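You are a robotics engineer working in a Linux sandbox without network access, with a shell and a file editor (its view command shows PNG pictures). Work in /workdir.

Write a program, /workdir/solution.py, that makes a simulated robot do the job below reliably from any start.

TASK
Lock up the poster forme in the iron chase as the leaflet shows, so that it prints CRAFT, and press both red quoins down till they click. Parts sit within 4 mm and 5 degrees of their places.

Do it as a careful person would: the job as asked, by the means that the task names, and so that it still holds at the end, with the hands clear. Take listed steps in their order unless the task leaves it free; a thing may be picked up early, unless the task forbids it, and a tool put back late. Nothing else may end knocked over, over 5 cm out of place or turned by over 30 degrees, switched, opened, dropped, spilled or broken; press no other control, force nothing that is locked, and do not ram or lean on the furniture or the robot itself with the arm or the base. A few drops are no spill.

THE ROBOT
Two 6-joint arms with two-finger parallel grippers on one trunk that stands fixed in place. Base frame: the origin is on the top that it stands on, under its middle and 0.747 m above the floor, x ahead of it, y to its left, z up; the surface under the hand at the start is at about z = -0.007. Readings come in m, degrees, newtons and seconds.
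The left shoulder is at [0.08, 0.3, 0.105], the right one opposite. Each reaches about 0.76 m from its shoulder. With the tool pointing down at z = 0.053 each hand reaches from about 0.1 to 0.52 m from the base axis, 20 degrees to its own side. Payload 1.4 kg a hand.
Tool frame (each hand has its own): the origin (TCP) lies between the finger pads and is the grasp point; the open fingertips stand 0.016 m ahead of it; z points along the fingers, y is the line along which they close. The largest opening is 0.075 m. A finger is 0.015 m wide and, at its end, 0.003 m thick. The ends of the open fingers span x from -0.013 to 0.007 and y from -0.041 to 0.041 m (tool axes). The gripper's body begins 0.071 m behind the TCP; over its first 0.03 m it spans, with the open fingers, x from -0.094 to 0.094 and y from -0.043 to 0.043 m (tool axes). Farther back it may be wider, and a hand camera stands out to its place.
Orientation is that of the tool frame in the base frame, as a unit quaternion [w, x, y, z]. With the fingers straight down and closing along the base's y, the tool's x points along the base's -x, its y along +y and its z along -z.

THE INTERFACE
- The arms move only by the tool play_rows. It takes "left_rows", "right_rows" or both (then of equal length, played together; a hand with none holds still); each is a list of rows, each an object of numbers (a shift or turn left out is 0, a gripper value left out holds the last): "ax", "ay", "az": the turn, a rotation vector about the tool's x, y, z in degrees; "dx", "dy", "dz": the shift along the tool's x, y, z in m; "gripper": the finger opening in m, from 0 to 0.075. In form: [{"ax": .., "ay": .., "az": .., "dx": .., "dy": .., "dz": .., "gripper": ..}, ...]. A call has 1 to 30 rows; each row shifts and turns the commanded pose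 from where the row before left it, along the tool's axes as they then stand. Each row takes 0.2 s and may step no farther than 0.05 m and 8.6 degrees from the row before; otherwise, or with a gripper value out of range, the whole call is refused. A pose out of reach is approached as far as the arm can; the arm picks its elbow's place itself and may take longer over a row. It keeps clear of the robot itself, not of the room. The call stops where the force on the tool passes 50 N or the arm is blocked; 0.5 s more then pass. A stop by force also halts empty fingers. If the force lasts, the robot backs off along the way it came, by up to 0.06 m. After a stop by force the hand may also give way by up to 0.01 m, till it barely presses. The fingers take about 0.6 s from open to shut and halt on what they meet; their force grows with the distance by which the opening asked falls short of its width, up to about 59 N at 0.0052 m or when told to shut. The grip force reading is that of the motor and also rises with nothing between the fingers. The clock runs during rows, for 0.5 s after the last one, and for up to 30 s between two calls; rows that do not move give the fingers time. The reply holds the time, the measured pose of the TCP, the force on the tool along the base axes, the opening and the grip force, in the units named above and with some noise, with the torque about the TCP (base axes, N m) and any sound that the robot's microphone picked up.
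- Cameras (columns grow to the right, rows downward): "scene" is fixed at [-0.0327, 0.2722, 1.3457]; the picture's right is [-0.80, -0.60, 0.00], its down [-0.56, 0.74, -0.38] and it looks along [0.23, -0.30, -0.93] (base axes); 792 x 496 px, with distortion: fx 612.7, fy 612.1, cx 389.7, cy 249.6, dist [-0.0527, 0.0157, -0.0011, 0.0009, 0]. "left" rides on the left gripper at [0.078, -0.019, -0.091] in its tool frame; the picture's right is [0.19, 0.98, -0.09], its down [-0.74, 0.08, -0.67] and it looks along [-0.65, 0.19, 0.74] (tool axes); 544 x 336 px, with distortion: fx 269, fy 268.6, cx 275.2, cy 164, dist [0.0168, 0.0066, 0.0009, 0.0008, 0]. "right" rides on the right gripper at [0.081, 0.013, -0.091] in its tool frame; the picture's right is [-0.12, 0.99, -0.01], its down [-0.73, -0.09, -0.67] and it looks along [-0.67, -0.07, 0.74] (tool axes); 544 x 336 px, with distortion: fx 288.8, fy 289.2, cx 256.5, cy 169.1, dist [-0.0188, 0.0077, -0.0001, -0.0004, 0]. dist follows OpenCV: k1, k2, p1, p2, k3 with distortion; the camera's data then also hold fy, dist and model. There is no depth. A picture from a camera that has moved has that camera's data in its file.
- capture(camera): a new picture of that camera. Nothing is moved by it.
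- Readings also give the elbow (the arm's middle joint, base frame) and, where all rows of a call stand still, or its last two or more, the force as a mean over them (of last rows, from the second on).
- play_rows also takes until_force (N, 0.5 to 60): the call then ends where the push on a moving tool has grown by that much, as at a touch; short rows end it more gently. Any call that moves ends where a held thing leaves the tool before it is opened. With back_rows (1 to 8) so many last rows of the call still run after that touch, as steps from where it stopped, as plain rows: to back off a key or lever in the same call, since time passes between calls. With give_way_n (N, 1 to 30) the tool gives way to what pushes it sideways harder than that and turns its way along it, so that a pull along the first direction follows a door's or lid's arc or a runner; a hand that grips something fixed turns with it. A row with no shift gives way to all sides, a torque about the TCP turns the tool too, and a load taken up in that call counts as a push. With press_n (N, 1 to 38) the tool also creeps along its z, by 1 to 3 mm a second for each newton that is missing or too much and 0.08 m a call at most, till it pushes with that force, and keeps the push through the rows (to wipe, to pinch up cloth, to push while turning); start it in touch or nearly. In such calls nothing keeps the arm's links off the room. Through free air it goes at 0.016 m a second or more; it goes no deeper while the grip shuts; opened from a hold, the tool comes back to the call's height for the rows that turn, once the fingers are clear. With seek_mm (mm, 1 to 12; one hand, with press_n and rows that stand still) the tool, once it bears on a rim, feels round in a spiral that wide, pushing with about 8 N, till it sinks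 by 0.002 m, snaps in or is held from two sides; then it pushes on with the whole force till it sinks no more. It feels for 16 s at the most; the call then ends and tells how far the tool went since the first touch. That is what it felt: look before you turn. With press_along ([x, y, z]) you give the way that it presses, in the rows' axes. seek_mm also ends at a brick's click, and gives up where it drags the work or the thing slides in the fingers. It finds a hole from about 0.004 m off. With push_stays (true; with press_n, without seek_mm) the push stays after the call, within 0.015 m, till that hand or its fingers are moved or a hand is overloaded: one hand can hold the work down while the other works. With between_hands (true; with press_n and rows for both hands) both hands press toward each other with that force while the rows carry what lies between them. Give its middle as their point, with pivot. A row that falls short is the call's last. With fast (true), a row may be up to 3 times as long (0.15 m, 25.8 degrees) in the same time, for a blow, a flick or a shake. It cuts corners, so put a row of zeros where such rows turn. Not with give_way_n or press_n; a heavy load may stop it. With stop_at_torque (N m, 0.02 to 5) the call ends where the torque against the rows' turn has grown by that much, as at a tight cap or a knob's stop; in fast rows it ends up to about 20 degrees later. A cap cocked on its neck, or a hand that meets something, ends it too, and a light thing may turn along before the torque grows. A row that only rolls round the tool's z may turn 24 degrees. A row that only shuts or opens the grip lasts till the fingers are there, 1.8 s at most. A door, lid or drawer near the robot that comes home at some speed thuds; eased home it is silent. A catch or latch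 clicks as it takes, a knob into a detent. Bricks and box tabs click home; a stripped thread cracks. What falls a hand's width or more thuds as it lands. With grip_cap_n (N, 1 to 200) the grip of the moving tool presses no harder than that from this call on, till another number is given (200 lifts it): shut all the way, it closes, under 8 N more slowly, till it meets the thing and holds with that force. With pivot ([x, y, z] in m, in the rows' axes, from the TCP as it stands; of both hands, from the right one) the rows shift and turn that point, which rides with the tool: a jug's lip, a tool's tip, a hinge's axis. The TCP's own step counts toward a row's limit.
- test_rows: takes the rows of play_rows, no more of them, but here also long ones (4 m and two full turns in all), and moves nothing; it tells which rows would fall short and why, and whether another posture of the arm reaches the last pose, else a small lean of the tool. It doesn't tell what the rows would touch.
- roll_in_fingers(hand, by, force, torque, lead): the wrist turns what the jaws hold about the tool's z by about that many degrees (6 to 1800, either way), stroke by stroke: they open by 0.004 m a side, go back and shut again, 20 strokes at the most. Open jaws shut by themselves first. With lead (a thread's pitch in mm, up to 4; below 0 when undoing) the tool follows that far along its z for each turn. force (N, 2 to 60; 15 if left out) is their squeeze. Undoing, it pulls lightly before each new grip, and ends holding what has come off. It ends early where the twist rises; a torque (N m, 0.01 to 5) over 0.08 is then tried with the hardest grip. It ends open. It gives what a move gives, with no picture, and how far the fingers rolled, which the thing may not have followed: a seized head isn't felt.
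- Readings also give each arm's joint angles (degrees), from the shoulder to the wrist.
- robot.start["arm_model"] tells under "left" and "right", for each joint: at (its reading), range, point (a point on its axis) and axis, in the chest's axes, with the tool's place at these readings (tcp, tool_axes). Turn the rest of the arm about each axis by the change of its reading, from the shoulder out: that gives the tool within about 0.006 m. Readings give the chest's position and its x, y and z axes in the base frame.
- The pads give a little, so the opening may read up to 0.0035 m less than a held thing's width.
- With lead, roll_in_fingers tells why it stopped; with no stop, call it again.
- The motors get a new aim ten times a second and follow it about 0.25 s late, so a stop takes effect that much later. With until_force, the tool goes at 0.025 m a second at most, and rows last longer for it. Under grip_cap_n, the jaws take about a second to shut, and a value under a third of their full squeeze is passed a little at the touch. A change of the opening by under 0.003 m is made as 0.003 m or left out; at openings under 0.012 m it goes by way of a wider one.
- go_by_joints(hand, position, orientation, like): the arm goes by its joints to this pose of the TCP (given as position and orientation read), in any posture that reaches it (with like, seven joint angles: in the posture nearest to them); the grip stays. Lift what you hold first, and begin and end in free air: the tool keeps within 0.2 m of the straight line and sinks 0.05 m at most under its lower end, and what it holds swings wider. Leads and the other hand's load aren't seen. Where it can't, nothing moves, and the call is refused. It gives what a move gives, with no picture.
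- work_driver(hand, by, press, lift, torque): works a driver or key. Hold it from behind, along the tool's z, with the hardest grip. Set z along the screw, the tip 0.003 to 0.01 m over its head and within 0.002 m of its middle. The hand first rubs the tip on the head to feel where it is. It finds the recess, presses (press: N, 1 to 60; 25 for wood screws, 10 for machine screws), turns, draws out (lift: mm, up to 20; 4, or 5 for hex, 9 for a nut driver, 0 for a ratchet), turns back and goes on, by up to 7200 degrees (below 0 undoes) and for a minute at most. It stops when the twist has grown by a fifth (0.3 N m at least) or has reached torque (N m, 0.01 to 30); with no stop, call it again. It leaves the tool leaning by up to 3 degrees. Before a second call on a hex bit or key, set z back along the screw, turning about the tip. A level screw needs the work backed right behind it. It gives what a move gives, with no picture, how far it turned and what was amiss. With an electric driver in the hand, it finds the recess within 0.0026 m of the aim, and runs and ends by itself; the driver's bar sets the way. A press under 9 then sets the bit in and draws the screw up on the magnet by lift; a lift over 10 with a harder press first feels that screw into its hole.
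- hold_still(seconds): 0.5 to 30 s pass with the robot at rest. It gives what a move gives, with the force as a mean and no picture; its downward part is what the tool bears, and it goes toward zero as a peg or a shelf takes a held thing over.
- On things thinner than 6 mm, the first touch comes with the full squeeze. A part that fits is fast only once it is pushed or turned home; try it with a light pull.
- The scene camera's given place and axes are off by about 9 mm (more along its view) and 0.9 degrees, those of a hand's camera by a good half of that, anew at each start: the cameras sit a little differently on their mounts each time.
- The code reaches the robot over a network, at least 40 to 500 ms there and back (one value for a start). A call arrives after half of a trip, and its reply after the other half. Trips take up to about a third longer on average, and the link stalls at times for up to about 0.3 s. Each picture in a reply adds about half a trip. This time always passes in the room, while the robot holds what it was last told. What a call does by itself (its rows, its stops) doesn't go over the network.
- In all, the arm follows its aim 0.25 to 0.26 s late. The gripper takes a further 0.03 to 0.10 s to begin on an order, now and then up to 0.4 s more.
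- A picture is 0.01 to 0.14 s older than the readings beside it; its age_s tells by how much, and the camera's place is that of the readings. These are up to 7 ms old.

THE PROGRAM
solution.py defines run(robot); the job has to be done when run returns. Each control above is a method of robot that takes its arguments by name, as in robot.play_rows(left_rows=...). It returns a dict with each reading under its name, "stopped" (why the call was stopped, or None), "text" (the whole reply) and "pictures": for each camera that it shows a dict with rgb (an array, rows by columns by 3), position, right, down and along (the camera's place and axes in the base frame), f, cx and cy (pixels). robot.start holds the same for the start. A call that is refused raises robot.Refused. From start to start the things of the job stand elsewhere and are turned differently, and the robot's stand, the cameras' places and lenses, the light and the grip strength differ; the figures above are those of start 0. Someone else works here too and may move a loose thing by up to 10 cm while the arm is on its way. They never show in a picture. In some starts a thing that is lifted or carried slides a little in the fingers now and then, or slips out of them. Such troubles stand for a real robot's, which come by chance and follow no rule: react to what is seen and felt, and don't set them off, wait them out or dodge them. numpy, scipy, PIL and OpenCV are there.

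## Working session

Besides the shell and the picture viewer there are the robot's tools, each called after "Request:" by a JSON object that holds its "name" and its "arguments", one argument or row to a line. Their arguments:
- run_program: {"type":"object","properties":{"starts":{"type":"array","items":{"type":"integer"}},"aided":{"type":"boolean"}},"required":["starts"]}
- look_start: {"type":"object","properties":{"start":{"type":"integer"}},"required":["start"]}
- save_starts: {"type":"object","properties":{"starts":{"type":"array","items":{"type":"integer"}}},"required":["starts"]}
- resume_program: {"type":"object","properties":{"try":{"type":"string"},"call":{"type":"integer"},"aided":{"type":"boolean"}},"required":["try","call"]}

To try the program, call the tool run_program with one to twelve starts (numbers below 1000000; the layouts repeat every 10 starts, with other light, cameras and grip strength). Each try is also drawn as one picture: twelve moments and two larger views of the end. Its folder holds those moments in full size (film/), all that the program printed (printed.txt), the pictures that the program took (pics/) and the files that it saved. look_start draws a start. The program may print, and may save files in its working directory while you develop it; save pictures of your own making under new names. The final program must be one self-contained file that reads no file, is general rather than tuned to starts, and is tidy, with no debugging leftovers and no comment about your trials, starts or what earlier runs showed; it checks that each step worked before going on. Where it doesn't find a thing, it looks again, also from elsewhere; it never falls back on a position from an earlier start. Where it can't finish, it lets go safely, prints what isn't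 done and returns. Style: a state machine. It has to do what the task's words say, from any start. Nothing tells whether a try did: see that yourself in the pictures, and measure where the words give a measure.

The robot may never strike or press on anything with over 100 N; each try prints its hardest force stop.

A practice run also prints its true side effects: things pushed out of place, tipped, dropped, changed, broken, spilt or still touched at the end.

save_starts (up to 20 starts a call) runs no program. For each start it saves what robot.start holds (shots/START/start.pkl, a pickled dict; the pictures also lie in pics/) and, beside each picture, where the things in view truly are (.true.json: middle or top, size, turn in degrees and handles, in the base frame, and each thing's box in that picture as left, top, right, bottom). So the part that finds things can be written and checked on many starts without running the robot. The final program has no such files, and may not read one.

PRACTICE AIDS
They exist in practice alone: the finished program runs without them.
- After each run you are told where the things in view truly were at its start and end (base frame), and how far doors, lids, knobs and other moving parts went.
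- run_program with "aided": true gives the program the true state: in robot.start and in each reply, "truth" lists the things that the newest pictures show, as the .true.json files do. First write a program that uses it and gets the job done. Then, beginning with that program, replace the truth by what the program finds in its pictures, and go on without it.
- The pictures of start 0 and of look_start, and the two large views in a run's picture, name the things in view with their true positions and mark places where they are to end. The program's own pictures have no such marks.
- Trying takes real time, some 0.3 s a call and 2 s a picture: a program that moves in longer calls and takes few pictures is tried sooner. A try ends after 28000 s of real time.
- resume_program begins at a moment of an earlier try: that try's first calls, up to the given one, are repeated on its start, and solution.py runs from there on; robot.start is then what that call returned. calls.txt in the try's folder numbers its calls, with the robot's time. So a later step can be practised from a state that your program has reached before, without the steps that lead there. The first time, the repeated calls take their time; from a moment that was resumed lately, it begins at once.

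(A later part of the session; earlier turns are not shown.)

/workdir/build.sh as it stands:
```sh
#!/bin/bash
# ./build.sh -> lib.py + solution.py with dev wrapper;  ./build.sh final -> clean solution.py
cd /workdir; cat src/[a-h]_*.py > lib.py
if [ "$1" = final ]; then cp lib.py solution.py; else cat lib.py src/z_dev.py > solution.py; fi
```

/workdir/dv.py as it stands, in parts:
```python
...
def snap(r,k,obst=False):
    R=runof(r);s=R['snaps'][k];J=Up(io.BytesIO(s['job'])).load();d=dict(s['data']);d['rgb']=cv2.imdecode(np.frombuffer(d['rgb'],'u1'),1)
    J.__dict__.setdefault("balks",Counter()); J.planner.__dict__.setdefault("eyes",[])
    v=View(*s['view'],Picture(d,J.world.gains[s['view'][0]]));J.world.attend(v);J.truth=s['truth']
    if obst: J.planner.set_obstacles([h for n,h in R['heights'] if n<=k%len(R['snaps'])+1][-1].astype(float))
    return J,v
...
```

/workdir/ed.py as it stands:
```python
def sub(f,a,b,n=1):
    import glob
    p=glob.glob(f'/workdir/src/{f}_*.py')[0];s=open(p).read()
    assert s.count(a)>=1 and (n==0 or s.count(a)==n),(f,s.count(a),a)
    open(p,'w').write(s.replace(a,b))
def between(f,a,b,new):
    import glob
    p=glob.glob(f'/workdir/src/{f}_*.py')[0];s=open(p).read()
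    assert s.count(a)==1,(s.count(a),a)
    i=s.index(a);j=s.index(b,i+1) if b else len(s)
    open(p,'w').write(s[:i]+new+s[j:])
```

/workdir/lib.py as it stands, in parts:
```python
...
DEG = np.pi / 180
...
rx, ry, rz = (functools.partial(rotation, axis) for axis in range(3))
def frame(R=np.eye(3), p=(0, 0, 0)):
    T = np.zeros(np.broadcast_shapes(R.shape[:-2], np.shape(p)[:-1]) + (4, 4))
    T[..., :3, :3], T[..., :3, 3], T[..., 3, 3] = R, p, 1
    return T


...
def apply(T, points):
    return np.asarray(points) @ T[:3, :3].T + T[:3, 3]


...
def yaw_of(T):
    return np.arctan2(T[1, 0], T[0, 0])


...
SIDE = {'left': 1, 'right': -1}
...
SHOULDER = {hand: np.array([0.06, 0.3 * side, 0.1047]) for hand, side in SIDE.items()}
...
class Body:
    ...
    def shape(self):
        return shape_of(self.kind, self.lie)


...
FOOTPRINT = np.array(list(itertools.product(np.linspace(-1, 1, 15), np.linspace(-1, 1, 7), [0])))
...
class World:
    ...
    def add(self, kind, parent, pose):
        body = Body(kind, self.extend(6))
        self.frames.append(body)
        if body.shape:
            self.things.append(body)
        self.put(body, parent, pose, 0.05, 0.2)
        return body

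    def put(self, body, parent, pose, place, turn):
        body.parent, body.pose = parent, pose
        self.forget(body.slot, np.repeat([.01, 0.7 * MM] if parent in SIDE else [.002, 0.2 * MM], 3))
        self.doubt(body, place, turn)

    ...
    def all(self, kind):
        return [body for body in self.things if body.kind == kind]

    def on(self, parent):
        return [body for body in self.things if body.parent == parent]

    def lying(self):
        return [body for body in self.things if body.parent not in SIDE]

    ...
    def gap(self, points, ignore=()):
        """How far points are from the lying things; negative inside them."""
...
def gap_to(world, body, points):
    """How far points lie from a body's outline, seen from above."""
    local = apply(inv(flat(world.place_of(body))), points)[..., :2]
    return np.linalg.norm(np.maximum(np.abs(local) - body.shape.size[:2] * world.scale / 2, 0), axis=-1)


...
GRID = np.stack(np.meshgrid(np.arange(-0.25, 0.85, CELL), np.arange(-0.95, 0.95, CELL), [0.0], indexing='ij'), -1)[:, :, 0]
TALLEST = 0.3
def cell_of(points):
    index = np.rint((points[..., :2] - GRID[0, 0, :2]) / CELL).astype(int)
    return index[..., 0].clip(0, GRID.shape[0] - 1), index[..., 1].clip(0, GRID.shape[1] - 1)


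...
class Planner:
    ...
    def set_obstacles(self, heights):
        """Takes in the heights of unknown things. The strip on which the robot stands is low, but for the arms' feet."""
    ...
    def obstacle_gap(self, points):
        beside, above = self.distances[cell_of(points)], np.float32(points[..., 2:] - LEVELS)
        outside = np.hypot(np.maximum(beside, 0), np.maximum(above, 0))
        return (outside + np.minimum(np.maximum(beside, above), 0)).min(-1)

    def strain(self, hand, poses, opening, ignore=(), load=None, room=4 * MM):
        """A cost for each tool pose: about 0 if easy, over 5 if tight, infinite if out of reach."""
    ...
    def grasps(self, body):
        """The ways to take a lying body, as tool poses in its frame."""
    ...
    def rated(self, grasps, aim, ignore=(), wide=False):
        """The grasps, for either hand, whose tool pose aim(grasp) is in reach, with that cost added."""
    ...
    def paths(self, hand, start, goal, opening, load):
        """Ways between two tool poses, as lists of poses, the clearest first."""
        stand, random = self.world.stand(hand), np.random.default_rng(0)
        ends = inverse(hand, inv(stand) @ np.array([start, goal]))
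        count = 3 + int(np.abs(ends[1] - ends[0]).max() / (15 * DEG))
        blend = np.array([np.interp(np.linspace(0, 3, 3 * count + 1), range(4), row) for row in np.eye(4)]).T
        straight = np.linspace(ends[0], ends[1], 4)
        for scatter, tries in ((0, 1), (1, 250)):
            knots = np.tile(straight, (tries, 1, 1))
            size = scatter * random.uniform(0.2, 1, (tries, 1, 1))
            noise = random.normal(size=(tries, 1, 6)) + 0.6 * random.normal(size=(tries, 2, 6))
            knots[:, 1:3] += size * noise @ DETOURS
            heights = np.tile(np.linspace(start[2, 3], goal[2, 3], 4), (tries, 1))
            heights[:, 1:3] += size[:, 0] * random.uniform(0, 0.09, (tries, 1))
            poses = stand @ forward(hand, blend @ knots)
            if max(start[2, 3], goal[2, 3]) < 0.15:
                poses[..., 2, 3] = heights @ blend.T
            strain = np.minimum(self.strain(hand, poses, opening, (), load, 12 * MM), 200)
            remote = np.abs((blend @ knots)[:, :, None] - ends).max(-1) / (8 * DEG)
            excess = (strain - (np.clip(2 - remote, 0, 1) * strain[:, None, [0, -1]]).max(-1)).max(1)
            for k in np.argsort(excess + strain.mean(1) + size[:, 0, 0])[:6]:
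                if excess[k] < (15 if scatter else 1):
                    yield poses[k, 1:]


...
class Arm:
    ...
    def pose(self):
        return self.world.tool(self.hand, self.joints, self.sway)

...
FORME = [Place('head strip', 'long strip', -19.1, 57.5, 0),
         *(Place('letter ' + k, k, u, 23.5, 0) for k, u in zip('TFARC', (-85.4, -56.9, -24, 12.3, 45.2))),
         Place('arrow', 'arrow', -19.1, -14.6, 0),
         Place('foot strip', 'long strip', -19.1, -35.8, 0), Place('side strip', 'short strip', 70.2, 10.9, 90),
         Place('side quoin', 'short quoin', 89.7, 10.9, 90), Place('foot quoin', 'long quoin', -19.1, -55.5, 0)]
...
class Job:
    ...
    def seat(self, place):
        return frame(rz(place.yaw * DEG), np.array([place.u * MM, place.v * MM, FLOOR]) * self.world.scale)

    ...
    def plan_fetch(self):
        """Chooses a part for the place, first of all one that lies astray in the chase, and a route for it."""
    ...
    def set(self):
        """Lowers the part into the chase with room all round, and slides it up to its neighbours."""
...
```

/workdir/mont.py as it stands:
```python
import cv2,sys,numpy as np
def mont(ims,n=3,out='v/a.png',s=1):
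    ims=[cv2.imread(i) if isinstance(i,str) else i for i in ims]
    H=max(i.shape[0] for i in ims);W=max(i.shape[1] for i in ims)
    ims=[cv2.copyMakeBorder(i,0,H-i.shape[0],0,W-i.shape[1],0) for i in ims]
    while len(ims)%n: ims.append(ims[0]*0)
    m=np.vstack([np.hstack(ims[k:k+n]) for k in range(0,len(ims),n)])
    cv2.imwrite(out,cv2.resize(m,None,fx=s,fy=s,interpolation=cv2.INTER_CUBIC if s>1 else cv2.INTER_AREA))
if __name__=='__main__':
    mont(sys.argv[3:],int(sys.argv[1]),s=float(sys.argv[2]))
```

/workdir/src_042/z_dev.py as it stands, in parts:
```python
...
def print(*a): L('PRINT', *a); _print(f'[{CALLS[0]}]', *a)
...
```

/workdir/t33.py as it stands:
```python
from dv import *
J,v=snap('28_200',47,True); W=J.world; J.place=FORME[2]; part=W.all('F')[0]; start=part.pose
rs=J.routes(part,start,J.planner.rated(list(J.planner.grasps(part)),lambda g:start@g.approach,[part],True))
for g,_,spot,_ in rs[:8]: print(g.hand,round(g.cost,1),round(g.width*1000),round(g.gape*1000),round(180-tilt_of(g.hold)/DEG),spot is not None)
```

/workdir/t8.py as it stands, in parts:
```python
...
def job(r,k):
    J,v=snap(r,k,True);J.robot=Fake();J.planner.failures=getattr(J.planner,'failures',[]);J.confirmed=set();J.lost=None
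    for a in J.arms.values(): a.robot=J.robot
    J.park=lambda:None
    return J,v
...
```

```bash
cd /workdir; sed -n 301,600p src/d_world.py
```

```text
        seeds += [([known.pose @ frame(rz(a * DEG)) for a in range(-30, 31, 6)], int(0.1 * picture.f / camera[2, 3]))
                  for known in world.all('chase') if world.in_sight(view, known) > 0.6]
        for poses, margin in seeds:
            results = rank(picture, [Item(SHAPES['chase'], inv(camera) @ pose, world.scale) for pose in poses], margin)
            _, share, pose = max(results, key=lambda result: result[0])
            guesses.append((share, view, Item(SHAPES['chase'], pose, world.scale)))
    matches = []
    for _, view, item in sorted(guesses, key=lambda guess: -guess[0])[:8]:
        inside = [Item(b.shape, item.pose @ b.pose, world.scale) for b in world.things if isinstance(b.parent, Body)]
        spread = free_spread(item.pose, .05, .05, .004, .02)
        match = locate(view.picture, item, inside, spread)
        match = match and refine(view.picture, item._replace(pose=match.pose), inside, spread)
        if convincing(match, 0.78) and match.count > 100:
            matches.append((view, match))
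    return max(matches, key=lambda m: m[1].support ** 4 * m[1].count, default=None)


def follow_chase(world, views):
    """Puts the chase where the views show it: the view that shows it best, or None."""
    view, match = find_chase(world, views) or (None, None)
    if match:
        world.attend(view)
        pose = flat(world.camera(view) @ match.pose)
        chase = next(iter(world.all('chase')), None) or world.add('chase', None, pose)
        if not world.fuse(view, chase, match, 30):
            world.put(chase, None, pose, 0.05, 0.2)
            world.fuse(view, chase, match)
    return view


def turns_of(kind):
    return np.radians(range(0, 180 if kind in PLAIN else 360, 15 if SHAPES[kind].size.max() < 0.06 else 4))


def identify(world, view, blob):
    """The part that explains a blob best: (kind, match) or None."""
    camera, picture = world.camera(view), view.picture
    hue = sample(blur(picture.cues, 6), blob.uv[None])[0]
    kinds = [kind for kind, shape in SHAPES.items() if kind != 'chase' and ('quoin' in kind) == (hue[1] > hue[0])
             and shape.size.max() < 1.15 * blob.length + 0.015]
    margin = int((0.012 + blob.width / 4) * picture.f / np.linalg.norm(blob.spot - camera[:3, 3]))
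    guesses = []
    for kind in kinds:
        turned = [Item(SHAPES[kind], inv(camera) @ frame(rz(a), (*blob.spot[:2], 0)), world.scale) for a in turns_of(kind)]
        results = rank(picture, turned, margin, world.scenery(view))
        first = int(np.argmax([result[0] for result in results]))
        for k in {first, first if kind in PLAIN else (first + len(turned) // 2) % len(turned)}:
            guesses.append((*results[k], kind))
    guesses.sort(key=lambda guess: -guess[0])
    matches = []
    for gain, share, pose, kind in guesses[:5]:
        if share > 0.15 and gain > 0.5 * guesses[0][0]:
            item, spread = Item(SHAPES[kind], pose, world.scale), free_spread(pose, .02, .08, .002, 0.04 * pose[2, 3])
            match = locate(picture, item, world.scenery(view), spread)
            match = match and refine(picture, item._replace(pose=match.pose), world.scenery(view), spread, ((3, 2),))
            if convincing(match, 0.85) and match.residue < 0.52 and match.weakest > 0.55:
                shown = picture.lookup(picture.clear, apply(match.pose, item.shape.points * item.scale)).mean()
                matches += [(kind, match)] * bool(shown > (0.95 if kind in PLAIN else 0.8))
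    return max(matches, key=lambda m: merit(m[1]), default=None)


def unexplained(world, view):
    """The wooden or red patches of a view that no known thing accounts for."""
    picture, camera = view.picture, world.camera(view)
    warm = (picture.cues[..., :2].sum(2) > 0.4) & picture.clear & ~grow(covered(picture, world.scenery(view)), 4)
    radius = int(0.006 * picture.f / camera[2, 3]) + 1
    return blobs(camera, picture, shrink(grow(warm, radius), radius))


def discover(world, views):
    """Adds the parts that the views show and the world lacks, each from the view that shows it best."""
    def remoteness(entry):
        sight = world.camera(entry[0])[:3, 3] - entry[1].spot
        return sight @ sight / sight[2] * (1 if entry[1].whole else 1.6)

    def vacant(spot):
        return all(gap_to(world, body, spot) > 0.008 for body in world.on(None))

    for view, blob in sorted(((v, b) for v in views for b in unexplained(world, v)), key=remoteness):
        if not vacant(blob.spot):
            continue
        world.attend(view)
        kind, match = identify(world, view, blob) or (None, None)
        if match:
            camera = world.camera(view)
            pose = camera @ match.pose
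            pose[:3, 3] = on_plane(camera, view.picture, view.picture.project(match.pose[:3, 3]), 0)
            if vacant(pose[:3, 3]):
                body = world.add(kind, None, flat(pose))
                if kind not in SPARE_LETTERS and not world.fuse(view, body, match, 40):
                    world.things.remove(body)


def find_strays(world, views):
    """The spots at which several views show something wooden or red that is no known thing; new ones first."""
    spots, strays = np.array([blob.spot for view in views for blob in unexplained(world, view)]), []
    while len(spots):
        near = np.linalg.norm(spots[:, None] - spots, axis=2) < 0.012
        group = spots[near[near.sum(1).argmax()]]
        if len(group) < 3:
            break
        strays.append(group.mean(0) * (1, 1, 0))
        spots = spots[np.linalg.norm(spots - group.mean(0), axis=1) > 0.03]
    return sorted(strays, key=world.is_stray)


def ribbing(picture, item, lie):
    """Whether a quoin shows its ribs on the face that has them in that lie: 1, -1, or 0 if unseen."""
    length, width, height = item.shape.size * item.scale
    normal, x = rx(lie * np.pi / 2)[:, 2], np.arange(6 * MM - length / 2, length / 2 - 6 * MM, RIB_PITCH / 10)
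    points = apply(item.pose, np.outer(x, (1, 0, 0)) + (normal + (0, 0, 1)) * (0, width / 2, height / 2))
    uv = picture.project(points)
    seen = picture.lookup(picture.clear, points) & (unit(points) @ item.pose[:3, :3] @ normal < -0.3)
    seen &= np.linalg.norm(np.gradient(uv, axis=0), axis=1) > 0.36
    if seen.sum() < 50:
        return 0
    light = np.log(sample(picture.tones, uv)[:, 0].clip(0) + 5)
    ripple = (light - ndimage.gaussian_filter1d(light, 6))[seen]
    waves = np.exp(2j * np.pi * np.outer(np.linspace(0.96, 1.04, 9), x[seen] / (RIB_PITCH * item.scale)))
    return 1 if np.abs(waves @ ripple).max() / seen.sum() > 0.45 * ripple.std() + 0.002 else -1


def rib_score(picture, item, lie):
    """Positive if a quoin's ribs speak for that lie, negative if they speak against it."""
    if lie > 3:
        return 0
    signs = [ribbing(picture, item, k) for k in range(4)]
    return signs[lie] or -max(signs)


def reads_true(world, view, body):
    """Whether a part is what it is taken for, and not another letter, the other way round or on another face."""
    item, others = world.expect(view, body)[0], world.scenery(view, body)
    if body.kind in PLAIN or body.lie:
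        return 'quoin' not in body.kind or rib_score(view.picture, item, body.lie) >= 0
    spread = free_spread(item.pose, .01, .03, .001, .005)
    kinds = LETTERS if body.kind in LETTERS else [body.kind]
    merits = {(kind, turn): merit(refine(view.picture, Item(SHAPES[kind], item.pose @ frame(rz(turn)), item.scale), others, spread))
              for kind in kinds for turn in (0, np.pi)}
    return merits[body.kind, 0] > max(merits.values()) - 0.03


def at_rest(world, shape, pose):
    """The pose in which a part would lie there, on the known things under it."""
    sole, heights = FOOTPRINT * (shape.size * world.scale / 2 - 1.5 * MM), np.zeros(len(FOOTPRINT))
    for body in world.lying():
        local = apply(inv(flat(world.place_of(body))) @ flat(pose), sole)[:, :2] / world.scale
        for low, high in body.shape.boxes:
            over = ((local > low[:2]) & (local < high[:2])).all(1)
            heights = np.maximum(heights, over * (world.place_of(body)[2, 3] + high[2] * world.scale))
    a, b, c = linprog([0, 0, 1], -np.c_[sole[:, :2], np.ones(len(sole))], -heights, bounds=(-0.6, 0.6)).x
    return flat(pose, c) @ motion([np.arctan(b), -np.arctan(a), 0, 0, 0, 0])


def guess_fallen(world, view, kind, lie, spot):
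    """The likeliest poses of a part that has come to rest near the spot."""
    camera, picture, shape = world.camera(view), view.picture, shape_of(kind, lie)
    turned = [Item(shape, inv(camera) @ frame(rz(a), (*spot[:2], 0.005)), world.scale) for a in turns_of(kind)]
    guesses = rank(picture, turned, int(0.11 * picture.f / camera[2, 3]), world.scenery(view))
    top = shift(z=shape.size[2] * world.scale)
    for _, _, pose in sorted(guesses, key=lambda guess: -guess[0])[:3]:
        rest, uv = camera @ pose, picture.project((pose @ top)[:3, 3])
        for _ in range(2):
            rest = at_rest(world, shape, rest)
            rest[:3, 3] += on_plane(camera, picture, uv, (rest @ top)[2, 3]) - (rest @ top)[:3, 3]
        yield rest


def fit_fallen(world, views, kind, lie, pose):
    """Fits a part that may lie aslant to the views in turn."""
    shape, spread = shape_of(kind, lie), np.diag(np.square([.12, .12, .1, .004, .004, .004]))
    for fit in (locate, refine):
        matches = []
        for view in views:
            camera, spread = world.camera(view), spread + np.diag(np.repeat([.01, MM], 3) ** 2)
            match = fit(view.picture, Item(shape, inv(camera) @ pose, world.scale), world.scenery(view), spread)
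            if match:
                pose, spread = camera @ match.pose, inv(inv(spread) + match.information)
                matches.append((view, match))
    if len(matches) < 2 or world.intrusion(shape, pose) > 4 * MM or world.is_stray(pose[:3, 3]):
        return Fall(-np.inf, lie, pose, matches)
    float_above = np.abs(apply(pose - at_rest(world, shape, pose), shape.corners)[:, 2]).mean()
    ribs = sum(rib_score(view.picture, Item(shape, match.pose, world.scale), lie) for view, match in matches if 'quoin' in kind)
    score = np.mean([merit(match) for _, match in matches]) + 0.3 * np.sign(ribs) - 20 * np.clip(float_above, 0.002, 0.015)
    return Fall(score, lie, pose, matches)


def find_fallen(world, views, kind, spot):
    """Looks for a part round the spot, on any of its faces and on top of anything: the best fit, or None."""
    lies = range(1 if 'strip' in kind else 4 if SHAPES[kind].size.max() > 0.06 else 6)
    fall = max((fit_fallen(world, order, kind, lie, pose) for order in (views[::-1], views)[:4 - len(views)]
                for lie in lies for pose in guess_fallen(world, order[0], kind, lie, spot)), key=lambda fall: fall.score)
    sure = [match for _, match in fall.matches if convincing(match, 0.75) and match.residue < 0.55]
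    return fall if len(sure) > 1 and fall.score > -np.inf else None


def add_fallen(world, kind, fall):
    body, chase = world.add(kind, None, fall.pose), world.all('chase')[0]
    body.lie = fall.lie
    world.forget(body.slot, [.1, .1, .1, .005, .005, .005])
    parent = None if gap_to(world, chase, fall.pose[:3, 3]) else chase
    floor = FLOOR * world.scale if parent else 0
    if np.abs(apply(fall.pose - flat(fall.pose, floor), body.shape.corners)[:, 2]).max() < 5 * MM:
        world.put(body, parent, flat(inv(chase.pose) @ fall.pose if parent else fall.pose, floor), 0.005, 0.1)
    for view, match in fall.matches:
        world.fuse(view, body, match, 40)
    return body


def gap_to(world, body, points):
    """How far points lie from a body's outline, seen from above."""
    local = apply(inv(flat(world.place_of(body))), points)[..., :2]
    return np.linalg.norm(np.maximum(np.abs(local) - body.shape.size[:2] * world.scale / 2, 0), axis=-1)


def map_table(world, views):
    """Calibrates both arms on the things in the views, and finds those things."""
    world.things = [body for body in world.things if body.parent or body.kind == 'chase']
    for view in views:
        world.attend(view)
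    firsts = {hand: follow_chase(world, [view for view in views if view.hand == hand]) for hand in SIDE}
    if not all(firsts.values()):
        return False
    views = sorted(views, key=lambda view: (view.hand, np.abs(view.joints - firsts[view.hand].joints).sum()))
    recount(world, views)
    discover(world, views)
    sightings = recount(world, views)
    world.loosen()
    for view, matches in zip(views, sightings):
        world.attend(view)
        for body in world.things:
            if matches.get(body):
                world.fuse(view, body, matches[body], 30)
    world.pin(world.all('chase')[0])
    world.strays = find_strays(world, views)
    return True


def recount(world, views):
    """Measures every thing in every view, and strikes those that the views don't bear out."""
    votes, sightings = {body: 0 for body in world.things if body.kind not in SPARE_LETTERS}, []
    for view in views:
        world.attend(view)
        sightings.append({body: world.measure(view, body) for body in votes
                          if world.in_sight(view, body) > (0.2 if body.kind == 'chase' else 0.7)})
        for body, match in sightings[-1].items():
            votes[body] += (1 if match else -0.7) / np.linalg.norm(world.camera(view)[:3, 3] - body.pose[:3, 3]) ** 3
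    world.things = [body for body in world.things if votes.get(body, 1) > 0 or body.kind == 'chase']
    return sightings


# ----------------------------------------------------------------- obstacles

CELL = 0.005
GRID = np.stack(np.meshgrid(np.arange(-0.25, 0.85, CELL), np.arange(-0.95, 0.95, CELL), [0.0], indexing='ij'), -1)[:, :, 0]
TALLEST = 0.3


def cell_of(points):
    index = np.rint((points[..., :2] - GRID[0, 0, :2]) / CELL).astype(int)
    return index[..., 0].clip(0, GRID.shape[0] - 1), index[..., 1].clip(0, GRID.shape[1] - 1)


def bare_table(world, view):
    """The pixels that show the table top itself: large, smooth and of its hue."""
    picture = view.picture
    pixels = np.dstack(np.meshgrid(np.arange(picture.width), np.arange(picture.height)))
    x, y, _ = np.moveaxis(on_plane(world.camera(view), picture, pixels, 0), -1, 0)
    hues = blur(picture.hues, 1.2)
    slope = np.hypot(*np.gradient(hues[..., 2]))
    smooth = picture.clear & (slope < 0.012 + 1.5 * np.median(slope)) & ~covered(picture, world.scenery(view))
    sure = smooth & (x > 0.12) & (x < 0.45) & (np.abs(y) < 0.68)
    if sure.sum() < 2000:
        return np.zeros_like(sure)
    tint = blur(hues, 1.5) - np.median(hues[sure], 0)
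    alike = smooth & (np.hypot(tint[..., 0], tint[..., 1]) < 0.04) & (np.abs(tint[..., 2] + 0.1) < 0.45)
    _, labels, stats, _ = cv2.connectedComponentsWithStats(shrink(alike, 2).astype('u1'))
    large = stats[:, cv2.CC_STAT_AREA] > 6000
    good = large | (np.bincount(labels[sure], minlength=len(large)) > 0.3 * stats[:, cv2.CC_STAT_AREA])
    return grow(good[labels] & (labels > 0), 5)


def carve(world, views):
    """How high unknown things may stand on each cell, given the sight lines that reach the table."""
    heights = np.full(GRID.shape[:2], TALLEST)
    for view in views:
        world.attend(view)
        known = covered(view.picture, world.scenery(view))
        free = (bare_table(world, view) | grow(known, 7)) & view.picture.clear
        for z in np.arange(0, TALLEST, 0.015):
            open_cells = heights > z
            passed = view.picture.lookup(free, apply(inv(world.camera(view)), GRID[open_cells] + (0, 0, z)))
            heights[open_cells] = np.where(passed, z, heights[open_cells])
    return ndimage.grey_opening(heights, size=3)
```

```bash
cd /workdir; export OMP_NUM_THREADS=1; nproc; cat t8.py | head -40; awk 'length>120 {print FILENAME":"FNR": "length}' src/[a-h]_*.py | tr '\n' ' '; python3 - <<'E'
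import json,glob,numpy as np
from dv import *
for l in range(10):
    J,v=snap(f'28_20{l}',32)
    W=J.world;ch=W.all('chase')[0]
    P=np.array([b.pose[:2,3] for b in W.on(None) if b.kind not in ('chase','E','K')])
    r=np.min([np.linalg.norm(P-SHOULDER[h][:2],axis=1) for h in SIDE],0)
    print(l,ch.pose[:2,3].round(2),round(yaw_of(ch.pose)/DEG),len(P),'r',np.sort(r).round(2))
E
```

```text
1
# offline: planning from a recorded look with a robot that allows everything
from dv import *
class Fake:
    class Refused(Exception): pass
    def test_rows(s,**k): return {'text':''}
def job(r,k):
    J,v=snap(r,k,True);J.robot=Fake();J.planner.failures=getattr(J.planner,'failures',[]);J.confirmed=set();J.lost=None
    for a in J.arms.values(): a.robot=J.robot
    J.park=lambda:None
    return J,v
if __name__=='__main__':
    J,v=job(sys.argv[1],int(sys.argv[2]))
    for J.place in FORME:
        t=time.time()
        try: s=J.plan_fetch();g=J.grasp;print(J.place.name,s,g.hand,f'w {g.width*1000:.0f} gape {(g.gape-g.width)*1000:.0f} cost {g.cost:.1f}',None if J.spot is None else J.spot[:2,3],f'{time.time()-t:.1f}s')
        except Setback as e: print(e)
src/a_geo.py:137: 122 src/b_shapes.py:67: 123 src/b_shapes.py:73: 123 src/b_shapes.py:89: 122 src/c_vision.py:311: 130 src/c_vision.py:312: 131 src/d_world.py:219: 122 src/d_world.py:223: 125 src/d_world.py:251: 121 src/d_world.py:297: 123 src/d_world.py:344: 123 src/d_world.py:438: 132 src/d_world.py:483: 128 src/d_world.py:484: 123 src/d_world.py:492: 121 src/d_world.py:555: 123 src/e_plan.py:10: 121 src/e_plan.py:70: 124 src/e_plan.py:82: 121 src/e_plan.py:90: 123 src/e_plan.py:112: 125 src/e_plan.py:147: 123 src/e_plan.py:148: 125 src/e_plan.py:149: 128 src/e_plan.py:152: 122 src/e_plan.py:203: 123 src/e_plan.py:227: 125 src/f_arm.py:44: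 128 src/f_arm.py:124: 128 src/f_arm.py:139: 121 src/f_arm.py:158: 121 src/g_job.py:21: 131 src/g_job.py:37: 130 src/g_job.py:94: 127 src/g_job.py:124: 128 src/g_job.py:125: 133 src/g_job.py:152: 141 src/g_job.py:175: 132 src/g_job.py:184: 136 src/g_job.py:227: 121 src/g_job.py:242: 122 src/g_job.py:264: 136 src/g_job.py:267: 128 src/g_job.py:274: 143 src/g_job.py:387: 124 src/g_job.py:388: 126 src/g_job.py:467: 145 0 [ 0.29 -0.09] -85 11 r [0.15 0.18 0.2  0.21 0.23 0.26 0.27 0.3  0.38 0.39 0.43]
1 [ 0.28 -0.17] -89 11 r [0.11 0.14 0.2  0.21 0.24 0.26 0.26 0.28 0.29 0.3  0.42]
2 [0.31 0.16] -110 11 r [0.13 0.14 0.2  0.22 0.24 0.29 0.32 0.35 0.4  0.43 0.46]
3 [0.3  0.07] -80 11 r [0.1  0.14 0.17 0.2  0.2  0.26 0.27 0.38 0.41 0.42 0.43]
4 [0.33 0.14] -79 11 r [0.12 0.16 0.23 0.25 0.25 0.32 0.33 0.4  0.42 0.44 0.48]
5 [ 0.3  -0.17] -93 11 r [0.15 0.2  0.22 0.25 0.29 0.3  0.34 0.38 0.4  0.46 0.54]
6 [ 0.31 -0.15] -80 11 r [0.15 0.18 0.19 0.2  0.25 0.26 0.26 0.31 0.34 0.42 0.44]
7 [0.32 0.22] -98 11 r [0.11 0.15 0.19 0.21 0.3  0.32 0.33 0.35 0.39 0.4  0.44]
8 [0.27 0.11] 178 11 r [0.13 0.14 0.2  0.21 0.24 0.32 0.32 0.36 0.36 0.4  0.46]
9 [0.21 0.18] -78 10 r [0.13 0.19 0.22 0.27 0.27 0.31 0.31 0.32 0.37 0.38]
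```

```bash
cd /workdir; export OMP_NUM_THREADS=1; cat > t31.py <<'E'
from t8 import *
rng=np.random.default_rng(int(sys.argv[1]))
pool=[]
for l in range(10):
    W=snap(f'28_20{l}',32)[0].world
    pool+=[b.pose[:2,3]*(1,s) for b in W.on(None) if b.kind not in ('chase','E','K') for s in (1,-1)]
pool=np.array(pool);res=[];t0=time.time()
for l in range(10):
    J,v=job(f'28_20{l}',32);W=J.world;J.arm=None;J.fallen=set();J.gauged=set()
    for b in list(W.things):
        if b.parent: W.things.remove(b)
    for J.place in FORME:
        for b in W.on(None):
            if b.kind==J.place.kind: W.things.remove(b)
        b=W.add(J.place.kind,None,np.eye(4))
        for n in range(int(sys.argv[2])):
            while True:
                b.pose=frame(rz(rng.uniform(0,7)),(*(pool[rng.integers(len(pool))]+rng.normal(0,.012,2)),0))
                pts=apply(b.pose,(FOOTPRINT/2+(0,0,.2))*b.shape.size*W.scale)
                if W.gap(pts,[b]).min()>.012 and J.planner.obstacle_gap(pts).min()>-.01 and min(np.linalg.norm(pts[:,:2]-SHOULDER[h][:2],axis=1).min() for h in SIDE)>.075: break
            r=min(np.linalg.norm(b.pose[:2,3]-SHOULDER[h][:2]) for h in SIDE)
            try: J.plan_fetch();c=J.grasp.cost
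            except Setback: c=np.inf
            res.append((r,c))
            if c>25: print(l,J.place.name,b.pose[:2,3].round(3),round(yaw_of(b.pose)/DEG),f'r {r:.2f} cost {c:.0f}',flush=True)
        W.put(b,J.chase,J.seat(J.place),.001,.01)
res=np.array(res);print(len(res),np.percentile(np.minimum(res[:,1],99),[50,75,90,95,99]),time.time()-t0)
E
timeout 570 python3 t31.py 0 2
```

```text
3 letter F [0.357 0.601] -91 r 0.42 cost 28
3 side strip [0.507 0.021] -98 r 0.53 cost inf
7 letter A [ 0.334 -0.316] 36 r 0.27 cost inf
220 [ 0.771  3.128  6.395  8.465 24.783] 212.9641511440277
```

```bash
cd /workdir; export OMP_NUM_THREADS=1; cat > t32.py <<'E'
from t8 import *
for l in (4,5,2,8):
    W=snap(f'28_20{l}',32)[0].world
    print(l,[(b.kind,b.pose[:2,3].round(3),round(yaw_of(b.pose)/DEG)) for b in W.on(None) if min(np.linalg.norm(b.pose[:2,3]-SHOULDER[h][:2]) for h in SIDE)>.43])
for l,k,p,yaw in [(3,8,(.507,.021),-98),(7,3,(.334,-.316),36),(3,2,(.357,.601),-91)]:
    J,v=job(f'28_20{l}',32);W=J.world;J.arm=None;J.fallen=set();J.gauged=set();J.place=FORME[k]
    b=W.all(J.place.kind)[0];b.pose=frame(rz(yaw*DEG),(*p,0))
    pts=apply(b.pose,(FOOTPRINT/2+(0,0,.2))*b.shape.size*W.scale);print('obst gap',J.planner.obstacle_gap(pts).min())
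    for z in (0,1):
        if z: J.planner.set_obstacles(J.planner.heights*0)
        r=J.planner.rated(list(J.planner.grasps(b)),lambda g:b.pose@g.approach,[b],True);print(' ',len(r),r and round(r[0].cost,1))
E
python3 t32.py
```

```text
4 [('long quoin', array([0.479, 0.165]), 114), ('arrow', array([ 0.49 , -0.093]), -77)]
5 [('short quoin', array([ 0.441, -0.034]), 97), ('K', array([0.472, 0.105]), -144), ('T', array([ 0.527, -0.03 ]), -86)]
2 [('T', array([0.443, 0.559]), -83), ('long quoin', array([0.451, 0.118]), 123)]
8 [('T', array([0.452, 0.065]), -31)]
obst gap -0.005
  0 []
  304 0.6
obst gap 0.044999998
  135 1.5
  172 0.0
obst gap 0.011180339
  26 27.4
  93 0.0
```

```bash
cd /workdir; export OMP_NUM_THREADS=1; sed -e 's/^            if c>25: print(\(.*\))$/            if c==np.inf: print(\1); dbg(J,b)/' -e 's/^            try: J.plan_fetch();c=J.grasp.cost/            if (l,J.place.kind)!=(7,"A"): continue\n&/' t31.py > t33.py; sed -i '2i def dbg(J,b):\n    f=J.planner.rated(list(J.planner.grasps(b)),lambda g:b.pose@g.approach,[b],True);R=J.routes(b,b.pose,f);print(len(f),f and f[0].cost,len(R))\n    for g,p,s,e in R[:8]: print(g.hand,round(g.cost,1),s is not None and s[:2,3],J.reaches(g,b.pose@g.approach),J.reaches(g,e),{h:a.pose[:3,3] for h,a in J.arms.items()})' t33.py; python3 t33.py 0 2
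```

```text
7 letter A [ 0.334 -0.316] 36 r 0.27 cost inf
132 1.588454961217492 9
right 5.7 [ 0.305 -0.075] False False {'left': array([ 0.257, -0.005,  0.068]), 'right': array([ 0.214, -0.381,  0.264])}
right 5.8 [ 0.305 -0.075] False False {'left': array([ 0.257, -0.005,  0.068]), 'right': array([ 0.214, -0.381,  0.264])}
right 6.2 [ 0.305 -0.075] False True {'left': array([ 0.257, -0.005,  0.068]), 'right': array([ 0.214, -0.381,  0.264])}
right 6.7 [ 0.305 -0.075] False False {'left': array([ 0.257, -0.005,  0.068]), 'right': array([ 0.214, -0.381,  0.264])}
right 6.7 [ 0.305 -0.075] False False {'left': array([ 0.257, -0.005,  0.068]), 'right': array([ 0.214, -0.381,  0.264])}
right 7.4 [ 0.305 -0.075] False False {'left': array([ 0.257, -0.005,  0.068]), 'right': array([ 0.214, -0.381,  0.264])}
right 8.0 [0.305 0.   ] False False {'left': array([ 0.257, -0.005,  0.068]), 'right': array([ 0.214, -0.381,  0.264])}
right 9.7 [0.305 0.   ] False False {'left': array([ 0.257, -0.005,  0.068]), 'right': array([ 0.214, -0.381,  0.264])}
2 [49.5  74.25 89.1  94.05 98.01] 15.83811640739441
```

```bash
cd /workdir; export OMP_NUM_THREADS=1; cat > t34.py <<'E'
from dv import *
ims=[]
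for r in sys.argv[1:]:
    J,v=snap(r,32,True);h=J.planner.heights
    im=cv2.applyColorMap((h/TALLEST*255).astype('u1'),cv2.COLORMAP_VIRIDIS)
    for b in J.world.lying(): im[gap_to(J.world,b,GRID)==0]=(255,255,255)
    for s in SHOULDER.values(): c=cell_of(s);cv2.circle(im,(int(c[1]),int(c[0])),4,(0,0,255),-1)
    im=np.ascontiguousarray(im[::-1,::-1][15:200,20:-20]);cv2.putText(im,r,(3,14),0,.5,(0,0,255),1);ims.append(im)
mont(ims,4,'v/a.png')
E
python3 t34.py 28_20{0..9} 33_217 43_57
```

```text
(no output)
```

View /workdir/v/a.png

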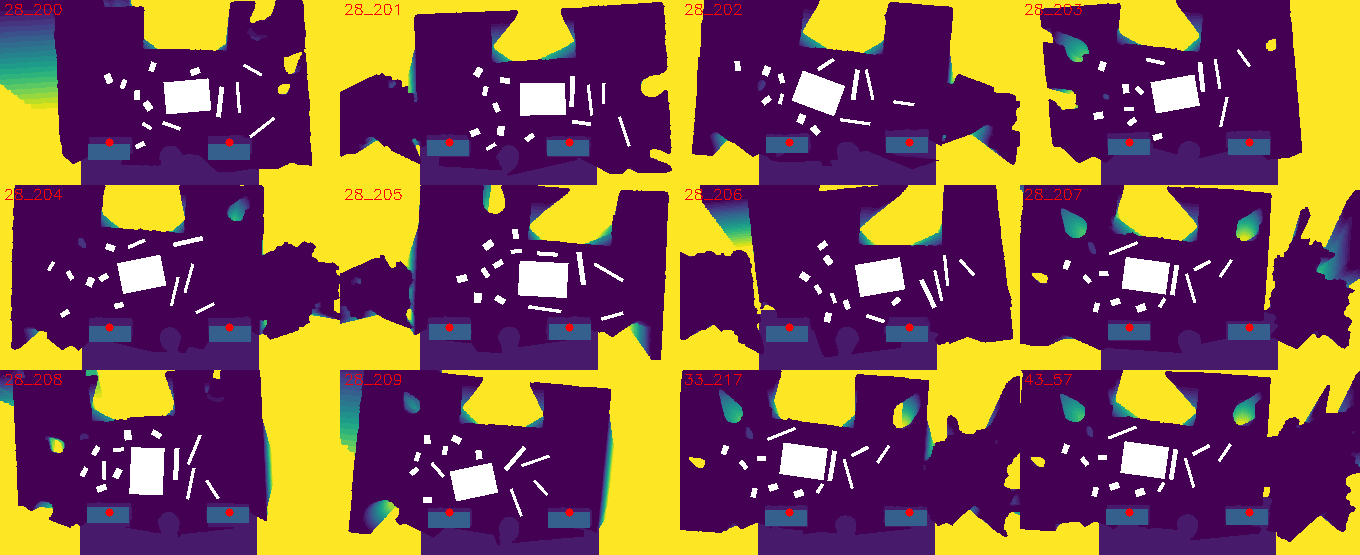

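```bash
cd /workdir; export OMP_NUM_THREADS=1; python3 - <<'E'
from ed import *
sub('e',"""            excess = (strain - (np.clip(2 - remote, 0, 1) * strain[:, None, [0, -1]]).max(-1)).max(1)
""","""            unavoidable = [(np.clip(2 - remote, 0, 1) * strain[:, None, [0, -1]]).max(-1),
                           *(np.minimum.accumulate(strain[:, ::way], 1)[:, ::way] for way in (1, -1))]
            excess = (strain - np.max(unavoidable[:1 + 2 * scatter], 0)).max(1)
""")
E
./build.sh; python3 t33.py 0 2; timeout 540 python3 t31.py 1 4
```

```text
2 [2.88  4.319 5.183 5.471 5.701] 5.3867175579071045
6 letter F [0.353 0.575] -138 r 0.40 cost inf
7 head strip [ 0.331 -0.435] -176 r 0.30 cost inf
7 head strip [0.494 0.105] 79 r 0.48 cost inf
7 side quoin [ 0.266 -0.469] 54 r 0.27 cost 30
440 [ 0.702  3.49   5.64   8.376 21.769] 418.6545395851135
```

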